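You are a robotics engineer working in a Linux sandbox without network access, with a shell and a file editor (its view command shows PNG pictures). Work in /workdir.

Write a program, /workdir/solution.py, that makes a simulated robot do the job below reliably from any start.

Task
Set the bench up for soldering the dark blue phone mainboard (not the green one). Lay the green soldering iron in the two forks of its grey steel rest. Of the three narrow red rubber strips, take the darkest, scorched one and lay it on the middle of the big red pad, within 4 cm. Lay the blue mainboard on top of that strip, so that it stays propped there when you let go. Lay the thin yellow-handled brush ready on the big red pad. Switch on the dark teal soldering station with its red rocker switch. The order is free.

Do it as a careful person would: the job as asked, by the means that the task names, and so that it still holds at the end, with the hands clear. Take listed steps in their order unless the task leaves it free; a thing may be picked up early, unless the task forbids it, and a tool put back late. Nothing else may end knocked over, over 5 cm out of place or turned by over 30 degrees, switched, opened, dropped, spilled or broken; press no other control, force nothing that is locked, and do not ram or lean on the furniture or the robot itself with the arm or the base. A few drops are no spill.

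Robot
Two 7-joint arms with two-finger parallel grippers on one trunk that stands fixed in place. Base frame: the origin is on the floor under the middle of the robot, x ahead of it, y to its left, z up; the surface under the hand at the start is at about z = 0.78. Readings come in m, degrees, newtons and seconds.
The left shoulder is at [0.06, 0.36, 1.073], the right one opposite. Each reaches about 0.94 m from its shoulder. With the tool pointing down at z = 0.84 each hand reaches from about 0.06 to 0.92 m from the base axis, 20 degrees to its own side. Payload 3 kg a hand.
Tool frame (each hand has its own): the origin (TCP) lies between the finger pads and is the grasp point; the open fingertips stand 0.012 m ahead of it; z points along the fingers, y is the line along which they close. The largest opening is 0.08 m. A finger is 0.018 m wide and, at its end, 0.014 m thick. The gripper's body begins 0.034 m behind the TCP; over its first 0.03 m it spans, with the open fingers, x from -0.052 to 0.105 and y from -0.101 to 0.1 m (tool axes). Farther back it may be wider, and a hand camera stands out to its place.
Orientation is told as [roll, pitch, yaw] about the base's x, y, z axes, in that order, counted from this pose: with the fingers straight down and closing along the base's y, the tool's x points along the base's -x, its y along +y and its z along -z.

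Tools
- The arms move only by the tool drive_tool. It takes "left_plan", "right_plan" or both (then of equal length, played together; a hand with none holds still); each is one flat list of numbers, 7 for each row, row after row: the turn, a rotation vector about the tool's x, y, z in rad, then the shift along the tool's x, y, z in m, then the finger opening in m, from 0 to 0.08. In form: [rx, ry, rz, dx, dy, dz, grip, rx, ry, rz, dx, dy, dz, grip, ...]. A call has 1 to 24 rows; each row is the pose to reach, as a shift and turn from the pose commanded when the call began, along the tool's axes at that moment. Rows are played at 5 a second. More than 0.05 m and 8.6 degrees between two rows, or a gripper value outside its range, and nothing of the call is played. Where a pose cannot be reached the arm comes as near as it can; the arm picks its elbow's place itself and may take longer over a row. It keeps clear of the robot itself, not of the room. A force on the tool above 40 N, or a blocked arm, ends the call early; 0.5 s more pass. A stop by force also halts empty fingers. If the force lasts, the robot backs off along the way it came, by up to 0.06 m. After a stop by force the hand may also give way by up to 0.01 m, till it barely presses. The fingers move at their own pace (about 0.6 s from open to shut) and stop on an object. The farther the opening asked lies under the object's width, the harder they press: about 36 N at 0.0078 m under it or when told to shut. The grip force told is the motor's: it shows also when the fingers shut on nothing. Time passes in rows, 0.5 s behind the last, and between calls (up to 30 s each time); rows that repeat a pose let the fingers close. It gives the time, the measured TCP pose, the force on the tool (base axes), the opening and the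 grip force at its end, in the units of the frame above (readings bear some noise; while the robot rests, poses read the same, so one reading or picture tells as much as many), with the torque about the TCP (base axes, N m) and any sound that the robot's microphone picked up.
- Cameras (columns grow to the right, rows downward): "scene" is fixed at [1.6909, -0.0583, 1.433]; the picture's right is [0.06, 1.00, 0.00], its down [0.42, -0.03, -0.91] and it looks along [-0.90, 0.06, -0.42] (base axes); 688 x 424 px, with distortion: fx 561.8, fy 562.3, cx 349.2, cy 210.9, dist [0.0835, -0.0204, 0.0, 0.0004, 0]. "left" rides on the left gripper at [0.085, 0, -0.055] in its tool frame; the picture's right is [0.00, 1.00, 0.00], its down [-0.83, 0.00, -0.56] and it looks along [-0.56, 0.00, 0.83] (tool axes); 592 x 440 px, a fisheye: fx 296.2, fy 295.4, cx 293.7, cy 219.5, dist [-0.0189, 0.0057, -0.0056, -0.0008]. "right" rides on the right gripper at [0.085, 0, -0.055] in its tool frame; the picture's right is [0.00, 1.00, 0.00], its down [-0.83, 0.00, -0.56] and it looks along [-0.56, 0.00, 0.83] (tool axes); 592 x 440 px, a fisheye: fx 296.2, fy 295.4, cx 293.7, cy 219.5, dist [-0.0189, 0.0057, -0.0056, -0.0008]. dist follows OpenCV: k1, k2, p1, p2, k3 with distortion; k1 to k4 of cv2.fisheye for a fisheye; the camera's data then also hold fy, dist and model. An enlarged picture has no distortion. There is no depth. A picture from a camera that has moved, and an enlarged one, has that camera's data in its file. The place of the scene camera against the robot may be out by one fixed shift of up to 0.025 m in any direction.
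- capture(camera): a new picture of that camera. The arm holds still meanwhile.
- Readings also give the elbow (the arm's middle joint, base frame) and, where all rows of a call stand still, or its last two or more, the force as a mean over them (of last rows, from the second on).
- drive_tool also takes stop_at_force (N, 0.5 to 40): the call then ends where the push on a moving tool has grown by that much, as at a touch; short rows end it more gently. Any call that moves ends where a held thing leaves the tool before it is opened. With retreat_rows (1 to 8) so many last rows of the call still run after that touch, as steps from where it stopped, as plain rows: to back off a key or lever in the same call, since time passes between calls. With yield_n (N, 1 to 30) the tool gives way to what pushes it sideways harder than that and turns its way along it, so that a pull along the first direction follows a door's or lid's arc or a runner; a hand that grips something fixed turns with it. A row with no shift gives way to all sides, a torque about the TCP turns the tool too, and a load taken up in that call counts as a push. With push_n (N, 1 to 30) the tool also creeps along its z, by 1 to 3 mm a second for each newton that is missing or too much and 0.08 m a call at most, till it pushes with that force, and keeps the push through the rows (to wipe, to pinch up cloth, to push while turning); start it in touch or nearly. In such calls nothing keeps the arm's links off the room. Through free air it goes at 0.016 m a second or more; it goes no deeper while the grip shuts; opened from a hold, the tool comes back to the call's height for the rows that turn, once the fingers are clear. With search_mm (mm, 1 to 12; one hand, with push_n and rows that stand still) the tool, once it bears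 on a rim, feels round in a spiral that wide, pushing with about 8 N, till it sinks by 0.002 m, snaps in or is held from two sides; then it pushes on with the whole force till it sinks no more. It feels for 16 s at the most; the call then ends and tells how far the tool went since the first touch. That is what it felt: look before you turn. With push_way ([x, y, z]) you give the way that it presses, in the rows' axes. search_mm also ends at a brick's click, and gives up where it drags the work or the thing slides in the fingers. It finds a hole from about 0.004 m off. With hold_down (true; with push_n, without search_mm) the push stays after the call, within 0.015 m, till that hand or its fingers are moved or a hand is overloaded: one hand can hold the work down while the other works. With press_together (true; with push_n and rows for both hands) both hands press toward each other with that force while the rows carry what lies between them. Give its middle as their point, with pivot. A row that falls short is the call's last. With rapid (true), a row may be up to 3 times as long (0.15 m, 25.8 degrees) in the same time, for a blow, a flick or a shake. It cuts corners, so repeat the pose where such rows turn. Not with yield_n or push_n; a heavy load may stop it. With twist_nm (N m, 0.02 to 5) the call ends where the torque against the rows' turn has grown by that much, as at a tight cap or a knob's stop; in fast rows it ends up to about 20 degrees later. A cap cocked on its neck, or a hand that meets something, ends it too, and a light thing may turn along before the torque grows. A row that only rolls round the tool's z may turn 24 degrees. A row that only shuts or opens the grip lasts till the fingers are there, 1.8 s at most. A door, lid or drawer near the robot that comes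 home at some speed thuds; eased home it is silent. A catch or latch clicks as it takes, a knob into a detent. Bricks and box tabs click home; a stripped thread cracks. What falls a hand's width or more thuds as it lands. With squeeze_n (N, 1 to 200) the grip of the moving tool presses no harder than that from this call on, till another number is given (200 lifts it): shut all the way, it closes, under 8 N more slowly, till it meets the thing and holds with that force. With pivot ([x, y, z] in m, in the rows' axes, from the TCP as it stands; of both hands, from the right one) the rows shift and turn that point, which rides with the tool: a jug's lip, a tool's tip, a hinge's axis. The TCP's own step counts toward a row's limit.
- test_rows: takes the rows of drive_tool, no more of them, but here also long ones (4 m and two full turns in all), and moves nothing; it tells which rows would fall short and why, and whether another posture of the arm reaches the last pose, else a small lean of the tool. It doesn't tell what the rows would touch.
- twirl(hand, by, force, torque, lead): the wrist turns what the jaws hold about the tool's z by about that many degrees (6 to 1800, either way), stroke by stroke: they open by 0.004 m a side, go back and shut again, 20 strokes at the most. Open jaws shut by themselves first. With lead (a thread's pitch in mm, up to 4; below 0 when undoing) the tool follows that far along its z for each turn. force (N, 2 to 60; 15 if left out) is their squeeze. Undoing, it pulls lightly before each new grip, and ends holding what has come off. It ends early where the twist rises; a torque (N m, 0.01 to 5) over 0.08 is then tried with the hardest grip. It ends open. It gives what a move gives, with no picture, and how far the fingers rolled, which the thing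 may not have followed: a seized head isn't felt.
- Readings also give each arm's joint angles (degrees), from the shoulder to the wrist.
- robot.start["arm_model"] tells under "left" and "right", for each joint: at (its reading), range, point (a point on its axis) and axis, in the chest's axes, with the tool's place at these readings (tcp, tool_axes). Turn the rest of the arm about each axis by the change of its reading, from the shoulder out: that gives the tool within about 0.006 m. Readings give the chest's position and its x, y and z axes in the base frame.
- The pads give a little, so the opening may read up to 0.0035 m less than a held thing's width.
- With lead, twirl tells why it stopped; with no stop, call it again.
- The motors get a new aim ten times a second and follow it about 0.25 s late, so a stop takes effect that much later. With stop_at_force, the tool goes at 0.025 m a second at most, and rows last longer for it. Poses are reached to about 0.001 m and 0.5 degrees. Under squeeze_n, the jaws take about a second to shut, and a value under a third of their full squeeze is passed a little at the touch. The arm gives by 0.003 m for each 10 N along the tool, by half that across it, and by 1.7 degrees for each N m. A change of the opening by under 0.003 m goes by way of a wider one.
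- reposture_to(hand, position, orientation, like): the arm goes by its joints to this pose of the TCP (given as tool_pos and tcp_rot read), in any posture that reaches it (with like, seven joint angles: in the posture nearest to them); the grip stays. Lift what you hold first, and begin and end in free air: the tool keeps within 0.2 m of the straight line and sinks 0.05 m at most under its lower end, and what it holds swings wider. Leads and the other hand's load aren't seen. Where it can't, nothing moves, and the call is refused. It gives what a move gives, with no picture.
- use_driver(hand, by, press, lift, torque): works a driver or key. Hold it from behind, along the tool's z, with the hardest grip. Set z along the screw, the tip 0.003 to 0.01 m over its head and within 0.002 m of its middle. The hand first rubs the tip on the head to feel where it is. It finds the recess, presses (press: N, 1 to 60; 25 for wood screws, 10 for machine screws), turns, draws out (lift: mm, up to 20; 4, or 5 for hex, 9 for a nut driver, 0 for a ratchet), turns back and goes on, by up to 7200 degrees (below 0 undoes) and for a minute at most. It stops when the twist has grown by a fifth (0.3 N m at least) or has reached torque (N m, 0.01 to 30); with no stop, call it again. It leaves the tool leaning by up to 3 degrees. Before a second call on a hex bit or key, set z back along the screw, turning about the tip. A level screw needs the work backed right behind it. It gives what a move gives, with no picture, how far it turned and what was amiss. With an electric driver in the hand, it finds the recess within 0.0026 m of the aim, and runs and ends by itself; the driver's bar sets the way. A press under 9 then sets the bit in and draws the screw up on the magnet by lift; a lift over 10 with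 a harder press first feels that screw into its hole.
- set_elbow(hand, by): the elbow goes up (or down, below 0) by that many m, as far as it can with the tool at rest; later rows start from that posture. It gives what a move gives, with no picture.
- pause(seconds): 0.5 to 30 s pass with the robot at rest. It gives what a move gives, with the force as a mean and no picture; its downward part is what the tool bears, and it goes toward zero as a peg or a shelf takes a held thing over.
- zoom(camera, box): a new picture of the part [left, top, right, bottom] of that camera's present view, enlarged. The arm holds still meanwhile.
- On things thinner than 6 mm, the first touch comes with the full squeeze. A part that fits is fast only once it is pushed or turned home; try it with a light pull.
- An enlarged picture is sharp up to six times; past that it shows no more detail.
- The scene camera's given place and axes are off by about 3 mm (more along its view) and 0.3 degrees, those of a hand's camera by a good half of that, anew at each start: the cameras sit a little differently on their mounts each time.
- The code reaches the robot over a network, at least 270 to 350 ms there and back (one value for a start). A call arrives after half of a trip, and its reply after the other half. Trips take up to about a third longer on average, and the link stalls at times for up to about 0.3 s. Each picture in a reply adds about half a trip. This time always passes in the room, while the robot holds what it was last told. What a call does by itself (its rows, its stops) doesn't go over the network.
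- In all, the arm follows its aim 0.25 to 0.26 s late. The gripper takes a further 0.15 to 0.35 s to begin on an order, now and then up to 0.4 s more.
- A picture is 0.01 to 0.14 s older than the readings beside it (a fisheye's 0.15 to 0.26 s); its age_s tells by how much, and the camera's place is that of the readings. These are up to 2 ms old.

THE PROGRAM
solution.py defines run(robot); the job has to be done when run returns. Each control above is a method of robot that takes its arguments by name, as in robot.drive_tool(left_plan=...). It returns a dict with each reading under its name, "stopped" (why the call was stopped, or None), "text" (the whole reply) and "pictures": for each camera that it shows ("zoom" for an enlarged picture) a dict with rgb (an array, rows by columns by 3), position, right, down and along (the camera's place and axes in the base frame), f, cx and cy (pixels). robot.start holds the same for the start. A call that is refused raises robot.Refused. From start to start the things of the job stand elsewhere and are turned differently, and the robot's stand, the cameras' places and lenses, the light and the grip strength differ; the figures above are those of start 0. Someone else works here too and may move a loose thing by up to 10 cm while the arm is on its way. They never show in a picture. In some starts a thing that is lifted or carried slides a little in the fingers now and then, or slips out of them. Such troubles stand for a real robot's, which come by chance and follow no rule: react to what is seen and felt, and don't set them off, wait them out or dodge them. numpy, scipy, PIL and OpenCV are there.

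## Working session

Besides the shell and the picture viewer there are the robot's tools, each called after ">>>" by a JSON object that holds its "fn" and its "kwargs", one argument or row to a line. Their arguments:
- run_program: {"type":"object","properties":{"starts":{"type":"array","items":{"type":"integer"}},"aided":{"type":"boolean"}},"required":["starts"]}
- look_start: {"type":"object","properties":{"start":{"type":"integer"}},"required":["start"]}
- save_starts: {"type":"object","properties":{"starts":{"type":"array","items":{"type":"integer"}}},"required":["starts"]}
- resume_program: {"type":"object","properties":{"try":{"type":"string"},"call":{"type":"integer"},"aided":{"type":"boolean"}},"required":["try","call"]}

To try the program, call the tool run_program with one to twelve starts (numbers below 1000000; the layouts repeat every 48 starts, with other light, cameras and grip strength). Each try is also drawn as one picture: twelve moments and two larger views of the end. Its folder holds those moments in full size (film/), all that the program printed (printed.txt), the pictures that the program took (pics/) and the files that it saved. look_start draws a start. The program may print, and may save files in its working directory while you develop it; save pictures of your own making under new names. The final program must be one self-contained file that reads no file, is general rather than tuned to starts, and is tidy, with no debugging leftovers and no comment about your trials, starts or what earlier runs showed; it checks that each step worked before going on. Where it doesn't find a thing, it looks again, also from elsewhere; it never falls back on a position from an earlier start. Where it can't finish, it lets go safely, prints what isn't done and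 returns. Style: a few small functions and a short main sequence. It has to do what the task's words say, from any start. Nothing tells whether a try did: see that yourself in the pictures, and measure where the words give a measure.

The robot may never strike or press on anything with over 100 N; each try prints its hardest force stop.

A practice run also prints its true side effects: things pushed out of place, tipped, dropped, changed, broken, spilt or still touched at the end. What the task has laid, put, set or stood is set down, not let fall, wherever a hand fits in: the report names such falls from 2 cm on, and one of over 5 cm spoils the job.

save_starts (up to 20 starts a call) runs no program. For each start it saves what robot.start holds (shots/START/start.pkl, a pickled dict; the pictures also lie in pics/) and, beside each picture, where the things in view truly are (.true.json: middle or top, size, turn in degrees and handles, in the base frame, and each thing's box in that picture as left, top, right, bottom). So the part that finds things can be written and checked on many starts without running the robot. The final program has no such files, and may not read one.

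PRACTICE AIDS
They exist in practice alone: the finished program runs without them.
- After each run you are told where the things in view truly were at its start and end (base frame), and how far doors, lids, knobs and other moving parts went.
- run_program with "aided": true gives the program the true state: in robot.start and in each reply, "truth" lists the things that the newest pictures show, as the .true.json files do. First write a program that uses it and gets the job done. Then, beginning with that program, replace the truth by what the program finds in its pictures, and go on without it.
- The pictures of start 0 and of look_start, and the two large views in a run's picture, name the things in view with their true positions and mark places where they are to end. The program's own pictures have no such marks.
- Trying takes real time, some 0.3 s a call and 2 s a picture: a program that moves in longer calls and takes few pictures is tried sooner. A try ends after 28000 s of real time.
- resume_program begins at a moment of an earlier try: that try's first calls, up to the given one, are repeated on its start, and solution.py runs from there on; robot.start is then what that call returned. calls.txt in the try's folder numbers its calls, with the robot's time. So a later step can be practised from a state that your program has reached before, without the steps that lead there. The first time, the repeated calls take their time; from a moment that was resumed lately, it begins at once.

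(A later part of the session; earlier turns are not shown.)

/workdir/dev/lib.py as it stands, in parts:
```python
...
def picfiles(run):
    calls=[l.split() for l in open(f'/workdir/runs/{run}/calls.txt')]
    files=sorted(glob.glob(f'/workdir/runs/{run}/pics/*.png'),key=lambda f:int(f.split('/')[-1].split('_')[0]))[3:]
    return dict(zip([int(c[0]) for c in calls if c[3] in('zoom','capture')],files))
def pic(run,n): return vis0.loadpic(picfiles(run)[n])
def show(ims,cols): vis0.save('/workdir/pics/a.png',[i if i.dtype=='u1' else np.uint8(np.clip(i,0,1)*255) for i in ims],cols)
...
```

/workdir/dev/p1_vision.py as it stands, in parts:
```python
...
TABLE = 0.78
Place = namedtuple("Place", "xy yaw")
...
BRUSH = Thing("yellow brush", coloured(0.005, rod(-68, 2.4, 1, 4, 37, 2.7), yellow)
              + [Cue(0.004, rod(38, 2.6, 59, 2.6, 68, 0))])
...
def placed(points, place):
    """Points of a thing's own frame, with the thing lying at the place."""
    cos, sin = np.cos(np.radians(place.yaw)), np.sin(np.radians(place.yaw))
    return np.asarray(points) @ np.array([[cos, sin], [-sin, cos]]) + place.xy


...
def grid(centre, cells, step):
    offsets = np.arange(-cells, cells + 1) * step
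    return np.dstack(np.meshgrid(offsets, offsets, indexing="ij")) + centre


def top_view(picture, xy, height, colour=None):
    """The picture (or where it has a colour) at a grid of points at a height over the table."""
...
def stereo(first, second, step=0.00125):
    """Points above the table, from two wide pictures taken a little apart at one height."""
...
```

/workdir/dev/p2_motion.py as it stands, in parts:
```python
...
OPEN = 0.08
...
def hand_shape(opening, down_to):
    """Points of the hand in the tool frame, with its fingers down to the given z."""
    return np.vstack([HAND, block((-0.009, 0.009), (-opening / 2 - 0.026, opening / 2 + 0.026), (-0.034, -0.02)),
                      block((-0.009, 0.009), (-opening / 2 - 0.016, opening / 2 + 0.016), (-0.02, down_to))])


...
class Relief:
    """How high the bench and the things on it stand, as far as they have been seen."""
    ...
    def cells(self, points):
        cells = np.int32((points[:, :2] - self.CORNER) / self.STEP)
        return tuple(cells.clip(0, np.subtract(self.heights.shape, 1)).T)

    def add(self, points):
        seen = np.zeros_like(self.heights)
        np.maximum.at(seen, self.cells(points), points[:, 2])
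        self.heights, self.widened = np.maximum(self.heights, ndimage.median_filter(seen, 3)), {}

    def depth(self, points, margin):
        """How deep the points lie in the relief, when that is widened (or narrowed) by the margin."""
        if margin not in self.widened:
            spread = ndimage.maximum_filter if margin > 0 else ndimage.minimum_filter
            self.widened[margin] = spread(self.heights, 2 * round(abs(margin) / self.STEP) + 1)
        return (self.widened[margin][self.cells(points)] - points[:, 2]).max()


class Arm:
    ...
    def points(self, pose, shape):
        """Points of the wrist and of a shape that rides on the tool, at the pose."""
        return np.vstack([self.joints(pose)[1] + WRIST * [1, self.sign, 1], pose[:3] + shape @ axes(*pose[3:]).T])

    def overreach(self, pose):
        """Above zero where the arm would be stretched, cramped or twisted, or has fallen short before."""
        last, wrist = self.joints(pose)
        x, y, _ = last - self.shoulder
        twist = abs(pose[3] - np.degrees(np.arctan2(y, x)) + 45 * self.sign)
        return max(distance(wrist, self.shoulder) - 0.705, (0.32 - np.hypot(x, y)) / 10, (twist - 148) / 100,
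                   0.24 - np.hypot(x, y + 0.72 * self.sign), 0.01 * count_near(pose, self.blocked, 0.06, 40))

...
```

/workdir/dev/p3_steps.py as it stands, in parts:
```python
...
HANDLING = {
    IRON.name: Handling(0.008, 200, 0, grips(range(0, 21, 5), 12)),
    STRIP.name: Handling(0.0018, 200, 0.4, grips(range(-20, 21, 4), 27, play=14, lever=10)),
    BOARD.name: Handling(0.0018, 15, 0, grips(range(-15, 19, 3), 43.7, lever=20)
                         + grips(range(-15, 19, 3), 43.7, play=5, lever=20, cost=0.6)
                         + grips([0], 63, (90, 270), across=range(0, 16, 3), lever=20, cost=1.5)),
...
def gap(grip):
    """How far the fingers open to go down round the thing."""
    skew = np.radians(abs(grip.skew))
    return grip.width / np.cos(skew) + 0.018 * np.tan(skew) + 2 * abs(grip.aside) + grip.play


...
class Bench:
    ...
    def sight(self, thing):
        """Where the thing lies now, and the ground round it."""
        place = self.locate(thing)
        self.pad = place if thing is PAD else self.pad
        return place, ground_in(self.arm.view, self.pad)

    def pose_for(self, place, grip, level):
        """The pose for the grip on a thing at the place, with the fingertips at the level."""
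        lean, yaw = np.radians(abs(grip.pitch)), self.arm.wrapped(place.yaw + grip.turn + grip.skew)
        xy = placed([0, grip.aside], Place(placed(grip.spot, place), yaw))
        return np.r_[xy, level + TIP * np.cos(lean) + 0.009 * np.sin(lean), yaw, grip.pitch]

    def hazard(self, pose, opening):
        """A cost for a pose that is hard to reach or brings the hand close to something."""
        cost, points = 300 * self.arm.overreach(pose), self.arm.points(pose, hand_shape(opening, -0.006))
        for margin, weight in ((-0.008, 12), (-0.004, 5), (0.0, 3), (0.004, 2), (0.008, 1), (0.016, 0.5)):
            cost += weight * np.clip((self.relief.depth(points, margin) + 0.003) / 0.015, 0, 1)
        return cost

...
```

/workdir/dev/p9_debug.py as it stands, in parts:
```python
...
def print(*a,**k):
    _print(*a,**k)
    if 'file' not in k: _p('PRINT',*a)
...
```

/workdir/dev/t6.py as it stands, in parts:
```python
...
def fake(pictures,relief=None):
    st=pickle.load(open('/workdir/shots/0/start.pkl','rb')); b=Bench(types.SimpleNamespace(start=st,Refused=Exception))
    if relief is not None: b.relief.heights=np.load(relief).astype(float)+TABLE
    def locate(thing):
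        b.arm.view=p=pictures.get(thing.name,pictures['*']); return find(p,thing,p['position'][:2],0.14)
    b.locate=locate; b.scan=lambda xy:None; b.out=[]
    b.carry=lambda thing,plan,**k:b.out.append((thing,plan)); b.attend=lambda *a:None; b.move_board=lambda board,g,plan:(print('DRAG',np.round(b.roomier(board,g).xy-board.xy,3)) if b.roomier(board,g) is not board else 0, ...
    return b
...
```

```bash
cd /workdir/dev && cat t16.py; cat t39.py; cat lib.py; ls ../runs | tail -15
```

```text
from t6 import *
import sys,re
ims=[]
for R in sys.argv[1:]:
    L=list(open(f'../runs/{R}/log.txt')); ls=[l for l in L if 'CARRY' in l and 'brush' in l]
    if not ls: continue
    k=int(ls[0].split()[1][1:]); p=pic(R,k)
    b=fake({'*':p},f'../runs/{R}/relief.npy'); b.pad=Place(np.array(eval(re.search(r'\[.*?\]',[l for l in L if 'fit big red pad zoom' in l][-1]).group(0))),-92); t0=time.time()
    place,g=b.sight(BRUSH); P=b.picks(BRUSH,place,g); print(R,'%.1fs'%(time.time()-t0),'was',ls[0].split('brush')[1].split('[')[0])
    for q in P[:2]: print('  %.2f'%q.cost,[np.round(v,3).tolist() for v in tuple(q.grip)[1:]],np.round(q.start,3).tolist(),'hazard %.2f over %.3f'%(b.hazard(q.start,gap(q.grip)),b.arm.overreach(q.start)))
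    q=P[0]; c=place.xy; res=0.0008; im=plot(b,p,c); hand=Place(q.start[:2],q.start[3])
    if q.grip.skew or q.grip.aside: draw(im,c,res,sweep(body(BRUSH),place,q.grip,hand)[::3],(0,1,1))
    draw(im,c,res,placed(fingertips(gap(q.grip)),hand),(1,1,0)); ims.append(im[50:350,50:350])
show(ims,4)
from t6 import *
ims=[]
for R,n in (('027_start78',98),('026_start30',98)):
    p=pic(R,n); b=fake({'*':p},f'../runs/{R}/relief.npy'); b.pad=Place(np.array([0.42,0.02]),-92); c=np.array([0.9,0.37])
    ims.append(plot(b,p,c)); xy=grid(c,200,0.0008); h=b.relief.heights[b.relief.cells(xy.reshape(-1,2))].reshape(401,401)-TABLE
    ims.append(cv2.applyColorMap(np.uint8(np.clip(h/0.1*255,0,255)),cv2.COLORMAP_TURBO)[...,::-1].copy())
    if n==98 and '78' in R:
        for k in (94,96): 
            k=min(q for q in picfiles(R) if q>=k); v,s=top_view(pic(R,k),xy,0); ims.append(v*s[...,None])
show(ims,3)
import sys,glob,json,types,numpy as np,cv2,vis0
src=open('/workdir/dev/p1_vision.py').read()+open('/workdir/dev/p2_motion.py').read()+open('/workdir/dev/p3_steps.py').read()
exec(src,globals())
def picfiles(run):
    calls=[l.split() for l in open(f'/workdir/runs/{run}/calls.txt')]
    files=sorted(glob.glob(f'/workdir/runs/{run}/pics/*.png'),key=lambda f:int(f.split('/')[-1].split('_')[0]))[3:]
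    return dict(zip([int(c[0]) for c in calls if c[3] in('zoom','capture')],files))
def pic(run,n): return vis0.loadpic(picfiles(run)[n])
def show(ims,cols): vis0.save('/workdir/pics/a.png',[i if i.dtype=='u1' else np.uint8(np.clip(i,0,1)*255) for i in ims],cols)
def find2(picture, thing, centre, reach):
    cover = thing.cover and find(picture, thing.cover, centre, reach)
    hidden = partial(covers, thing.cover, cover, margin=0.002) if cover else None
    rough, f0 = best_fit(picture, thing, centre, reach, 0.0025, np.arange(-180, 180, 4),hidden)
    place, fit = best_fit(picture, thing, rough.xy, 0.035, 0.001, rough.yaw + np.r_[-4:5,176:185],hidden)
    return np.round(place.xy,4).tolist(),int(place.yaw),round(float(f0),2),round(float(fit),2),bool(cover)
026_start52
026_start54
026_start69
027_start48
027_start49
027_start55
027_start56
027_start58
027_start60
027_start61
027_start62
027_start63
027_start77
027_start78
027_start79
```

```bash
cd /workdir/dev && cat t6.py | head -80; cat p9_debug.py; cat make.py; cat lg.sh
```

```text
from lib import *
import time,pickle
class Stop(Exception): pass
def draw(im,c,res,pts,col):
    for q in np.int32(np.rint((pts-c)/res+(len(im)-1)/2)):
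        if (q>=0).all() and (q<len(im)-1).all(): im[q[0]:q[0]+2,q[1]:q[1]+2]=col
def fake(pictures,relief=None):
    st=pickle.load(open('/workdir/shots/0/start.pkl','rb')); b=Bench(types.SimpleNamespace(start=st,Refused=Exception))
    if relief is not None: b.relief.heights=np.load(relief).astype(float)+TABLE
    def locate(thing):
        b.arm.view=p=pictures.get(thing.name,pictures['*']); return find(p,thing,p['position'][:2],0.14)
    b.locate=locate; b.scan=lambda xy:None; b.out=[]
    b.carry=lambda thing,plan,**k:b.out.append((thing,plan)); b.attend=lambda *a:None; b.move_board=lambda board,g,plan:(print('DRAG',np.round(b.roomier(board,g).xy-board.xy,3)) if b.roomier(board,g) is not board else 0,b.out.append((BOARD,plan))); b.slide=lambda *a:b.out.append((None,None))
    return b
def plot(b,p,c):
    res=0.0008; xy=grid(c,200,res); im=top_view(p,xy,0.008)[0]; g=ground_in(p,b.pad)
    t=g.taken[tuple(np.int32((xy-g.xy[0,0])*1000+.5).clip(0,400).transpose(2,0,1))]; im[t]=im[t]*0.5+[0,0.25,0]
    for thing,plan in b.out:
        if not thing: print('slide'); continue
        print(thing.name,'%.2f'%plan.cost,tuple(plan.grip)[1:],np.round(plan.start,3),np.round(plan.goal,3),np.round(plan.goal[:2]-b.pad.xy,3))
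        draw(im,c,res,placed(fingertips(gap(plan.grip)),Place(plan.start[:2],plan.start[3])),(1,1,0))
        G=Place(plan.goal[:2],plan.goal[3]); draw(im,c,res,placed(fingertips(plan.grip.width+0.01),G),(1,1,1))
        draw(im,c,res,placed(relative(body(thing),Place(plan.grip.spot,plan.grip.turn)),G),(0,1,1))
    return im
if __name__=='__main__':
    R='010_start0'; ims=[]
    for step,pp in((strip_on_pad,{'*':243,STRIP.name:245}),(strip_on_pad,{'*':259,STRIP.name:261}),(strip_on_pad,{'*':271,STRIP.name:273}),(board_on_strip,{'*':287})):
        P={k:pic(R,n) for k,n in pp.items()}; b=fake(P,f'../runs/{R}/relief.npy'); b.pad=Place(np.array([0.371,0.019]),-92); t0=time.time(); step(b); print('%.1fs'%(time.time()-t0))
        ims.append(plot(b,P['*'],b.pad.xy))
    b.out=[]; ims.append(plot(b,pic(R,261),np.array([0.41,0.14])))
    h=np.load(f'../runs/{R}/relief.npy').astype('f4')[50:290,120:360]; ims.append(cv2.resize(cv2.applyColorMap(np.uint8(np.clip(np.sqrt(h.clip(0)/0.25)*255,0,255)),cv2.COLORMAP_TURBO)[...,::-1],(401,401),interpolation=0))
    show(ims,3)


# ---- dev only
import pickle, time as _time
_names={PAD.name:'red soldering pad',STRIP.name:'scorched rubber block',BOARD.name:'blue phone mainboard',IRON.name:'soldering iron',BRUSH.name:'yellow flux brush',REST.name:'iron rest',SWITCH.name:'soldering station switch'}
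_truths={}
_T={'t':0,'n':0,'truth':{}}
def _f(a,n=4): return np.round(np.asarray(a,float),n).tolist()
def _wrap(o,name,after):
    f=getattr(o,name) if not isinstance(o,dict) else o[name]
    def g(*a,**k):
        r=f(*a,**k); after(r,*a,**k); return r
    setattr(o,name,g) if not isinstance(o,dict) else o.__setitem__(name,g)
_log=open('log.txt','w')
def _p(*a): print('%6.1f #%d'%(_T['t'],_T['n']),*a,file=_log,flush=True)
def _fit(r,picture,thing,centre,reach,step,yaws,hidden):
    r=r[0][::-1]
    if step<0.002 and (r[1]>0.42):
        t=picture.get('truth',{}).get(_names[thing.name]); e=''
        if t:
            c=np.array(t.get('centre',t.get('top')))[:2]
            if thing is IRON: c=placed([0.013,0],Place(c,t['yaw']))
            e='err %s truth %s'%(_f((r[0].xy-c)*1000,1),[t.get(k) for k in('centre','yaw','tilt')])
        _p('  fit',thing.name,'wide' if picture.get('model') else 'zoom',_f(r[0].xy),int(r[0].yaw),'%.2f'%r[1],'M' if hidden else '',e)
_wrap(globals(),'best_fits',_fit)
_carry=Bench.carry
def _c(s,thing,plan,**k):
    _p('CARRY',s.arm.side,thing.name,'%.2f'%plan.cost,tuple(np.round(q,4).tolist() if i else q for i,q in enumerate(tuple(plan.grip)[1:])),_f(plan.start,3),_f(plan.goal,3)); _carry(s,thing,plan,**k)
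Bench.carry=_c
_wrap(Bench,'slide',lambda r,s,*a:_p('SLID',_f(s.hints[STRIP.name])))
_wrap(Arm,'touch',lambda r,s,pose,*a,**k:_p('touch',_f(s.pose),'off',_f((s.pose-pose)[:3]*1000,1)))
_wrap(Arm,'jaws',lambda r,s,o,**k:_p('jaws',round(o,4),s.width))
_wrap(Arm,'calibrate',lambda r,s,*a:_p('camera error',s.side,s.camera_error))
_wrap(Arm,'travel',lambda r,s,*a,**k:_p('  at',s.side,_f(s.pose,2),_f(s.posture,0)))
_wrap(Arm,'park',lambda r,s:_p('PARKED',s.side,_f(s.pose,2),_f(s.posture,0)))
class _Spy:
    def __init__(s,r): s.r=r; s.start=r.start; s.Refused=r.Refused
    def __getattr__(s,name):
        def call(**k):
            t0=_time.time(); r=getattr(s.r,name)(**k); _T[name]=_T.get(name,0)+_time.time()-t0; _T['t']=r.get('time',_T['t']); _T['n']+=1
            for p in r.get('pictures',{}).values(): p['truth']={t['name']:t for t in r.get('truth',[])}
            if name in('zoom','capture') and r.get('truth'):
                _truths[_T['n']]={t['name']:t for t in r['truth'] if t['name'] in _names.values()}; pickle.dump(_truths,open('truths.pkl','wb'))
            if name=='drive_tool':
                side='left' if 'left_plan' in k else 'right'
                if r['stopped'] and 'as much as was asked' not in r['stopped'] or r.get('heard') or any('reach' in q for q in r): _p('!!',r[side+'_tool_pos'],r[side+'_tcp_rot'],r[side+'_width'],r['stopped'],r.get('heard'),[(q,v) for q,v in r.items() if 'reach' in q],r[side+'_joint angles'])
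            return r
        return call
_run=run; _Bench=Bench.__init__
def _init(s,robot): _Bench(s,robot); _T['bench']=s
Bench.__init__=_init
_print=print
def print(*a,**k):
    _print(*a,**k)
    if 'file' not in k: _p('PRINT',*a)
def run(robot):
    t0=_time.time()
    try: _run(_Spy(robot))
    finally: np.save('relief.npy',np.float16(_T['bench'].relief.heights-TABLE)); _p('real',_time.time()-t0,'cpu',_time.process_time(),{k:round(_T.get(k,0)) for k in('drive_tool','zoom','capture')})
_wrap(Bench,'plan_on_pad',lambda r,s,thing,*a:_p('  plan',thing.name,'%.2f'%r.cost,tuple(r.grip)[1:5]))
_wrap(Bench,'roomier',lambda r,s,board,g:r is board or _p('DRAG',_f(board.xy),_f(r.xy)))
import sys
parts=['p1_vision.py','p2_motion.py','p3_steps.py']+(['p9_debug.py'] if 'dbg' in sys.argv else [])
open('/workdir/solution.py','w').write(''.join(open('/workdir/dev/'+p).read() for p in parts))
#!/bin/bash
for r in "$@"; do echo "== $r"; grep "CARRY\|touch\|!!\|jaws 0 \|SLID\|DRAG\|PRINT" /workdir/runs/$r/log.txt | grep -v "as much as was asked" | awk '/jaws 0 /{if(j){j=0;printf " w=%s",$5}else j=1;next} /touch/{printf "   t%s%s%s",$(NF-2),$(NF-1),$NF; next} {printf "\n%s", substr($0,1,170)}' | grep -v "^$" | sed 's/  */ /g; s/, 0, 0, 0.0, /,/' | cut -c1-210; echo; done
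```

```bash
cd /workdir/dev && bash lg.sh 027_start78; grep -n "plan yellow\|fit yellow" ../runs/027_start78/log.txt | tail -8; cat > t40.py <<'E'
from t6 import *
R='027_start78'; p=pic(R,98)
b=fake({'*':p},f'../runs/{R}/relief.npy'); b.pad=Place(np.array([0.42,0.02]),-92)
place,g=b.sight(BRUSH); print(place, b.arm.shoulder)
rows=[]
for grip in HANDLING[BRUSH.name].grips:
    if gap(grip)>OPEN: continue
    start=b.pose_for(place,grip,TABLE)
    o=b.arm.overreach(start)
    if o>0.005: continue
    pts=b.arm.points(start,hand_shape(gap(grip),-0.006))
    d=[b.relief.depth(pts,m) for m in (-0.008,-0.004,0,0.004,0.008,0.016)]
    hs=b.relief.heights[b.relief.cells(pts)]-pts[:,2]; w=pts[hs.argmax()]
    rows.append((b.hazard(start,gap(grip)),grip.cost,tuple(grip)[1:6],round(o,3),np.round(d,3).tolist(),np.round(w,3).tolist()))
print(len(rows))
for r in sorted(rows)[:15]: print(r)
E
python t40.py
```

```text
== 027_start78
 78.1 #30 CARRY left soldering iron 9.34 ((0.02, 0.0), 0,0.012, 0.011) [0.365, -0.079, 0.8, -101.0, 0.0] [0.398, -0.224, 0.816, -89.0, 0.0] t[0.2,0.0,0.4] w=0.0105 t[1.2,-1.2,0.6]
 136.5 #53 SLID [0.4067, 0.1465]
 146.2 #57 CARRY left scorched strip 3.25 ((0.008, 0.0), 0,0.027, 0.014) [0.401, 0.149, 0.8, -179.0, 0.0] [0.395, 0.001, 0.804, -82.0, 0.0] t[1.0,-0.9,0.3] w=0.0251 t[-0.3,0.8,1.4]
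 181.4 #71 CARRY left blue mainboard 3.74 ((-0.006, 0.0), 0,0.0437, 0.011) [0.443, 0.094, 0.8, -154.0, 0.0] [0.399, 0.017, 0.808, -172.0, 0.0] t[-0.8,0.5,0.5] w=0.0402 t[0.2,0.3,0.2]
 248.1 #98 CARRY left yellow brush 20.59 ((0.0, 0.0), 0, 27, -45, 0.0, 0.008, 0.011) [0.916, 0.376, 0.795, -102.0, 27.0] [0.425, 0.109, 0.803, -182.0, 27.0]
 248.1 #98 PRINT brush_on_pad: there is no safe way to get at the yellow brush t[1.4,0.2,0.4]
 368.2 #142 CARRY left yellow brush 20.61 ((0.0, 0.0), 180, -27, -45, 0.0, 0.008, 0.011) [0.916, 0.376, 0.795, 78.0, -27.0] [0.424, 0.098, 0.803, 8.0, -27.0]
 368.2 #142 PRINT brush_on_pad: there is no safe way to get at the yellow brush
 380.0 #144 PRINT Not done: brush on pad

26:  50.6 #19   fit yellow brush wide [0.9165, 0.3785] -57 0.82  
115: 225.4 #87   fit yellow brush zoom [0.9175, 0.376] -57 0.87  
121: 248.1 #98   fit yellow brush zoom [0.9165, 0.3765] -57 0.87  
122: 248.1 #98   plan yellow brush 20.59 ((0.0, 0.0), 0, 27, -45)
161: 345.9 #131   fit yellow brush zoom [0.9175, 0.3755] -57 0.87  
167: 368.2 #142   fit yellow brush zoom [0.9165, 0.3765] -57 0.87  
168: 368.2 #142   plan yellow brush 20.61 ((0.0, 0.0), 180, -27, -45)
Place(xy=array([0.916 , 0.3762]), yaw=np.int64(-57)) [0.0599 0.36   1.073 ]
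185
(np.float64(23.5), 1.3944444444444444, ((-0.03, 0.0), 0, -27, 15, 0.0), 0.0, [0.159, 0.16, 0.16, 0.16, 0.161, 0.161], [0.814, 0.486, 0.789])
(np.float64(23.5), 1.45, ((0.0, 0.0), 0, -27, 30, 0.0), 0.0, [0.115, 0.116, 0.117, 0.118, 0.118, 0.153], [0.717, 0.395, 0.889])
(np.float64(23.5), 1.4677777777777778, ((-0.006, 0.0), 0, -27, 30, 0.0), 0.0, [0.114, 0.116, 0.117, 0.118, 0.153, 0.178], [0.714, 0.399, 0.889])
(np.float64(23.5), 1.521111111111111, ((-0.012, 0.0), 0, -27, 30, 0.0), 0.0, [0.114, 0.117, 0.118, 0.118, 0.152, 0.178], [0.711, 0.392, 0.889])
(np.float64(23.5), 1.6099999999999999, ((-0.018, 0.0), 0, -27, 30, 0.0), 0.0, [0.114, 0.116, 0.117, 0.149, 0.157, 0.159], [0.708, 0.396, 0.89])
(np.float64(23.5), 1.6211111111111112, ((-0.012, 0.0), 0, -27, 15, -0.012), 0.0, [0.149, 0.152, 0.156, 0.157, 0.158, 0.16], [0.822, 0.47, 0.789])
(np.float64(23.5), 1.7344444444444445, ((-0.024, 0.0), 0, -27, 30, 0.0), 0.0, [0.114, 0.116, 0.117, 0.157, 0.159, 0.161], [0.705, 0.389, 0.89])
(np.float64(23.5), 1.7777777777777777, ((-0.03, 0.0), 0, -20, 30, 0.0), 0.0, [0.069, 0.099, 0.131, 0.145, 0.145, 0.146], [0.816, 0.462, 0.811])
(np.float64(23.5), 1.8344444444444443, ((-0.024, 0.0), 0, -27, 15, -0.012), 0.0, [0.157, 0.158, 0.16, 0.16, 0.16, 0.161], [0.816, 0.48, 0.789])
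(np.float64(23.5), 1.8944444444444444, ((-0.03, 0.0), 0, -27, 30, 0.0), 0.0, [0.115, 0.116, 0.14, 0.159, 0.159, 0.161], [0.815, 0.462, 0.798])
(np.float64(23.5), 1.9344444444444444, ((-0.024, 0.0), 0, -27, 0, -0.024), 0.0, [0.157, 0.159, 0.16, 0.16, 0.161, 0.17], [0.822, 0.487, 0.789])
(np.float64(23.5), 1.95, ((0.0, 0.0), 0, -27, 45, 0.0), 0.0, [0.121, 0.122, 0.124, 0.124, 0.18, 0.198], [0.71, 0.391, 0.883])
(np.float64(23.5), 1.9677777777777778, ((-0.006, 0.0), 0, -27, 45, 0.0), 0.0, [0.121, 0.122, 0.124, 0.18, 0.189, 0.207], [0.707, 0.395, 0.883])
(np.float64(23.5), 1.9677777777777778, ((0.006, 0.0), 0, -27, 45, 0.0), 0.0, [0.12, 0.123, 0.124, 0.124, 0.124, 0.189], [0.714, 0.398, 0.883])
(np.float64(23.5), 1.9933333333333332, ((-0.018, 0.0), 0, -20, 45, 0.0), 0.0, [0.074, 0.103, 0.164, 0.173, 0.183, 0.202], [0.772, 0.404, 0.841])
```

```bash
cd /workdir/dev && cat > t40.py <<'E'
from t6 import *
R='027_start78'; p=pic(R,98)
b=fake({'*':p},f'../runs/{R}/relief.npy'); b.pad=Place(np.array([0.42,0.02]),-92)
place,g=b.sight(BRUSH); print(place, b.arm.shoulder)
rows=[]
for grip in HANDLING[BRUSH.name].grips:
    if gap(grip)>OPEN: continue
    start=b.pose_for(place,grip,TABLE)
    o=b.arm.overreach(start)
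    pts=b.arm.points(start,hand_shape(gap(grip),-0.006))
    d=[b.relief.depth(pts,m) for m in (-0.008,-0.004,0,0.004,0.008,0.016)]
    hs=b.relief.heights[b.relief.cells(pts)]-pts[:,2]; w=pts[hs.argmax()]
    rows.append((round(float(b.hazard(start,gap(grip))),1),round(grip.cost,1),tuple(grip)[1:6],round(float(o),3),np.round(d,3).tolist(),np.round(w,3).tolist()))
print(len(rows))
for r in sorted(rows)[:25]: print(r)
h=b.relief.heights-TABLE
xy=grid(np.array([0.8,0.36]),250,0.001); H=b.relief.heights[b.relief.cells(xy.reshape(-1,2))].reshape(501,501)-TABLE
ims=[cv2.applyColorMap(np.uint8(np.clip(H/0.3*255,0,255)),cv2.COLORMAP_TURBO)[...,::-1].copy()]
k=min(q for q in picfiles(R) if q>=94); v,s=top_view(pic(R,k),xy,0); ims.append(v*s[...,None])
show(ims,2)
E
python t40.py; ls ../runs/027_start78 ../runs/027_start78/film
```

```text
Place(xy=array([0.916 , 0.3762]), yaw=np.int64(-57)) [0.0599 0.36   1.073 ]
6048
(13.5, 5.0, ((0.06, 0.0), 180, 27, 45, 0.012), 0.023, [-0.009, -0.007, 0.096, 0.097, 0.097, 0.097], [0.717, 0.39, 0.91])
(14.4, 5.0, ((0.06, 0.0), 0, -27, 45, -0.012), 0.023, [-0.004, -0.0, 0.096, 0.097, 0.097, 0.097], [0.717, 0.39, 0.91])
(15.9, 4.0, ((0.036, 0.0), 0, -27, 30, -0.024), 0.007, [-0.0, 0.09, 0.118, 0.119, 0.119, 0.12], [0.761, 0.396, 0.887])
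(16.9, 4.9, ((0.06, 0.0), 0, -12, 30, -0.024), 0.055, [-0.011, -0.01, -0.008, -0.008, -0.008, 0.056], [0.942, 0.336, 0.798])
(16.9, 5.0, ((0.06, 0.0), 0, -20, 30, -0.024), 0.035, [-0.011, -0.01, 0.072, 0.074, 0.074, 0.074], [0.733, 0.391, 0.932])
(17.0, 2.7, ((0.024, 0.0), 0, -20, 45, -0.012), 0.018, [-0.008, 0.103, 0.104, 0.104, 0.104, 0.105], [0.763, 0.396, 0.902])
(17.0, 2.7, ((0.024, 0.0), 180, 20, 45, 0.012), 0.018, [-0.008, 0.103, 0.104, 0.104, 0.104, 0.105], [0.763, 0.396, 0.902])
(17.2, 3.9, ((0.048, 0.0), 0, -27, 30, -0.012), 0.019, [-0.006, 0.117, 0.118, 0.119, 0.119, 0.119], [0.761, 0.396, 0.887])
(17.4, 2.8, ((0.024, 0.0), 0, 27, -45, -0.012), 0.056, [-0.012, -0.009, -0.006, -0.006, -0.006, 0.036], [0.788, 0.287, 0.92])
(17.4, 2.8, ((0.024, 0.0), 180, -27, -45, 0.012), 0.056, [-0.009, -0.009, -0.006, -0.006, -0.006, 0.036], [0.788, 0.287, 0.92])
(17.5, 1.9, ((0.0, 0.0), 0, 27, -45, 0.0), 0.053, [-0.007, -0.007, -0.006, -0.005, 0.022, 0.048], [0.919, 0.365, 0.796])
(17.5, 1.9, ((0.0, 0.0), 180, -27, -45, 0.0), 0.053, [-0.007, -0.007, -0.006, -0.005, 0.022, 0.048], [0.939, 0.36, 0.796])
(17.6, 2.0, ((0.006, 0.0), 0, 27, -45, 0.0), 0.057, [-0.009, -0.007, -0.006, -0.006, -0.006, 0.041], [0.929, 0.358, 0.796])
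(17.6, 2.0, ((0.006, 0.0), 180, -27, -45, 0.0), 0.057, [-0.009, -0.007, -0.006, -0.006, -0.006, 0.041], [0.94, 0.356, 0.796])
(17.6, 4.9, ((0.06, 0.0), 0, -20, 45, -0.012), 0.039, [-0.01, -0.008, 0.01, 0.075, 0.077, 0.077], [0.782, 0.289, 0.901])
(17.6, 4.9, ((0.06, 0.0), 180, 20, 45, 0.012), 0.039, [-0.01, -0.008, 0.01, 0.075, 0.077, 0.077], [0.782, 0.289, 0.901])
(17.6, 5.1, ((0.06, 0.0), 0, -27, 30, -0.024), 0.02, [-0.005, 0.09, 0.092, 0.093, 0.093, 0.119], [0.716, 0.396, 0.915])
(17.8, 2.7, ((0.024, 0.0), 0, 20, -45, -0.012), 0.058, [-0.013, -0.01, -0.007, -0.007, -0.007, 0.027], [0.938, 0.343, 0.797])
(17.8, 2.7, ((0.024, 0.0), 180, -20, -45, 0.012), 0.058, [-0.013, -0.01, -0.007, -0.007, -0.007, 0.027], [0.938, 0.343, 0.797])
(17.9, 2.6, ((-0.012, 0.0), 0, 27, -45, 0.012), 0.058, [-0.007, -0.007, -0.006, -0.005, -0.005, 0.05], [0.919, 0.373, 0.796])
(17.9, 2.6, ((-0.012, 0.0), 180, -27, -45, -0.012), 0.058, [-0.007, -0.007, -0.006, -0.005, -0.005, 0.05], [0.942, 0.368, 0.796])
(18.1, 1.8, ((0.0, 0.0), 0, 20, -45, 0.0), 0.055, [-0.008, -0.008, -0.007, -0.007, 0.023, 0.046], [0.919, 0.365, 0.797])
(18.1, 1.8, ((0.0, 0.0), 180, -20, -45, 0.0), 0.055, [-0.008, -0.008, -0.007, -0.007, 0.023, 0.046], [0.939, 0.361, 0.797])
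(18.1, 1.9, ((0.006, 0.0), 0, 20, -45, 0.0), 0.059, [-0.01, -0.008, -0.007, -0.007, -0.007, 0.042], [0.929, 0.358, 0.797])
(18.1, 1.9, ((0.006, 0.0), 180, -20, -45, 0.0), 0.059, [-0.01, -0.008, -0.007, -0.007, -0.007, 0.042], [0.94, 0.356, 0.797])
../runs/027_start78:
calls.txt
film
film.png
log.txt
pics
printed.txt
relief.npy
solution.py

../runs/027_start78/film:
00_0s.png
01_21s.png
02_58s.png
03_84s.png
04_103s.png
05_128s.png
06_156s.png
07_192s.png
08_232s.png
09_274s.png
10_329s.png
11_380s.png
```

View /workdir/pics/a.png

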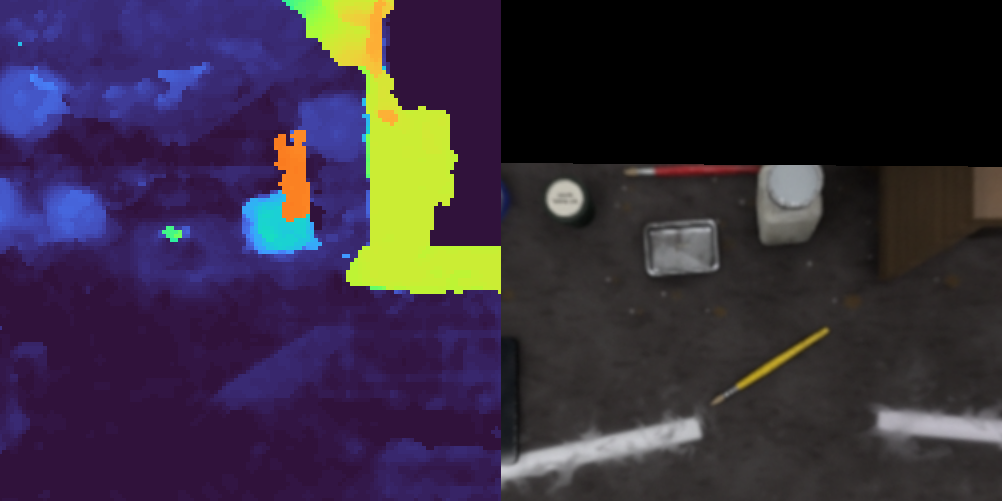

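```bash
cd /workdir/dev && cat > t41.py <<'E'
from t6 import *
import sys
def scans(R):
    calls=[l.split() for l in open(f'/workdir/runs/{R}/calls.txt')]
    ks=[int(c[0]) for c in calls if c[3]=='capture']; out=[]
    i=0
    while i<len(ks)-1:
        a,b=pic(R,ks[i]),pic(R,ks[i+1])
        d=np.subtract(b['position'],a['position'])
        if abs(d[1]-0.05)<0.01 and abs(d[0])<0.02 and ks[i+1]-ks[i]<=3: out.append((ks[i],a,b)); i+=2
        else: i+=1
    return out
def col(H,top=0.3): return cv2.applyColorMap(np.uint8(np.clip(H/top*255,0,255)),cv2.COLORMAP_TURBO)[...,::-1].copy()
if __name__=='__main__':
    ims=[]
    for k,a,b in scans(sys.argv[1]):
        r=Relief(); r.add(stereo(a,b)); print(k,np.round(a['position'],3),np.round(b['position'],3))
        ims.append(cv2.resize(col(r.heights[50:290,120:360]-TABLE),(400,400),interpolation=0))
    show(ims,4)
E
python t41.py 027_start78
```

```text
5 [ 0.553 -0.145  1.179] [ 0.551 -0.097  1.18 ]
9 [ 0.401 -0.023  1.18 ] [0.401 0.025 1.179]
13 [0.581 0.224 1.18 ] [0.582 0.273 1.18 ]
17 [0.761 0.244 1.178] [0.76  0.296 1.179]
90 [ 0.423 -0.007  1.179] [0.424 0.044 1.179]
94 [0.919 0.349 1.182] [0.919 0.399 1.181]
134 [ 0.422 -0.007  1.179] [0.424 0.043 1.179]
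138 [0.919 0.348 1.181] [0.92  0.402 1.178]
```

View /workdir/pics/a.png

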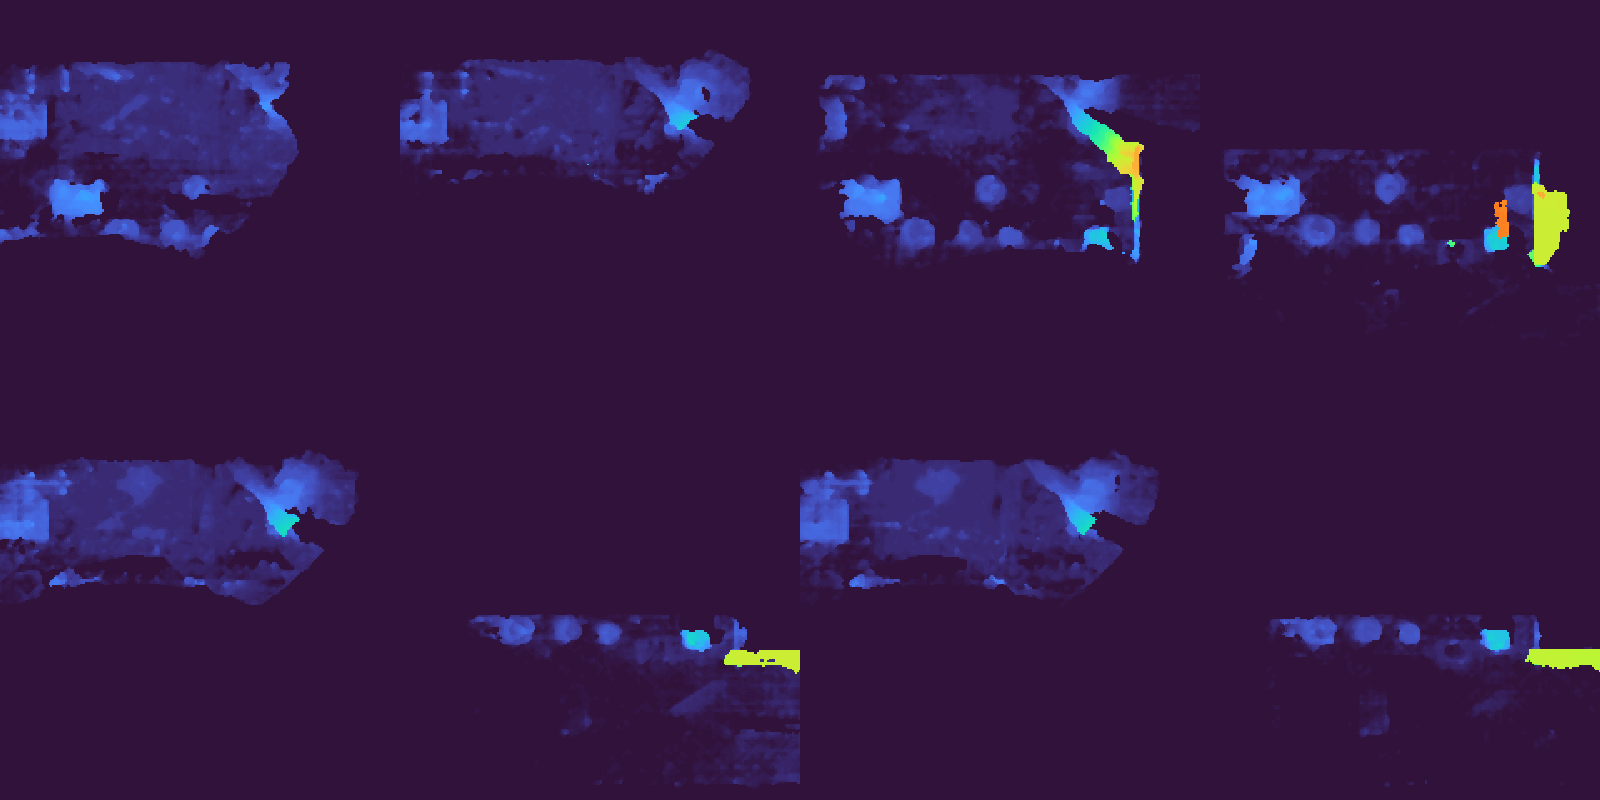

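```bash
cd /workdir/dev && cat > t42.py <<'E'
from t41 import *
import glob
ims=[]
for f in sorted(glob.glob('../runs/02[567]_*/relief.npy')):
    h=np.load(f).astype('f4')[50:290,120:360]; im=cv2.resize(col(h),(220,220),interpolation=0)
    cv2.putText(im,f.split('/')[2],(2,215),0,0.4,(255,255,255)); ims.append(im)
show(ims,9)
E
python t42.py
```

```text
(no output)
```

View /workdir/pics/a.png

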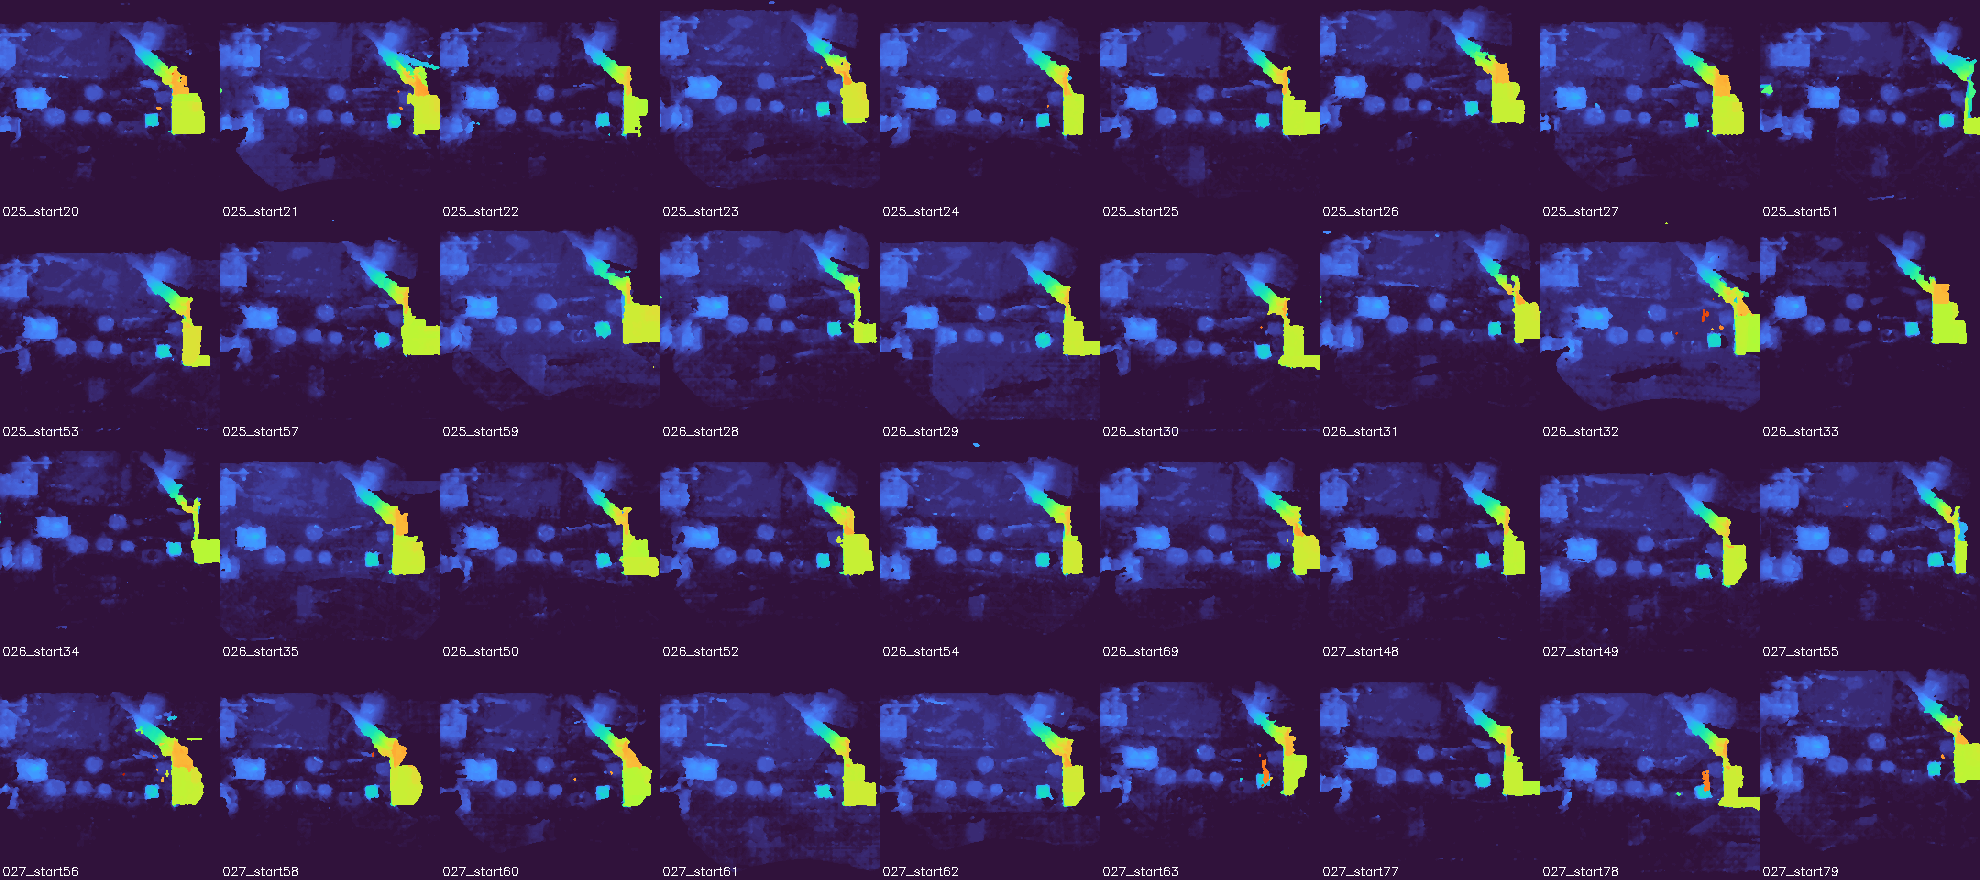

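```bash
cd /workdir/dev && cat > t43.py <<'E'
from t41 import *
def parts(first,second,step=0.00125):
    baseline = (second["position"] - first["position"])[:2]
    length = np.linalg.norm(baseline)
    frame = Place(first["position"][:2], np.degrees(np.arctan2(*baseline[::-1])) - 90)
    xy = placed(grid(0, 480, step), frame)
    (left, shown), (right, shown2) = top_view(first, xy, 0), top_view(second, xy, 0)
    matcher = cv2.StereoSGBM_create(-int(length / step), 112, 5, 600, 3600, 1, 0, 15, 150, 1)
    L,R=np.uint8(left * 255), np.uint8(right * 255)
    shift = matcher.compute(L,R) / 16 * step
    back = matcher.compute(R[:,::-1].copy(),L[:,::-1].copy())[:,::-1]/16*step
    return left,right,shown,shown2,shift,back,length
if __name__=='__main__':
  ims=[]
  for R in ('027_start78','027_start63','026_start32'):
    k,a,b=scans(R)[3]
    left,right,shown,shown2,shift,back,length=parts(a,b)
    s=np.s_[300:700,560:960]
    H=lambda s_:0.4*s_.clip(0)/(length+s_.clip(0))
    ims+=[(left*shown[...,None])[s]*1.6,(right*shown2[...,None])[s]*1.6,col(H(shift)*shown)[s],col(H(back)*shown2)[s]]
  show(ims,4)
E
python t43.py
```

```text
(no output)
```

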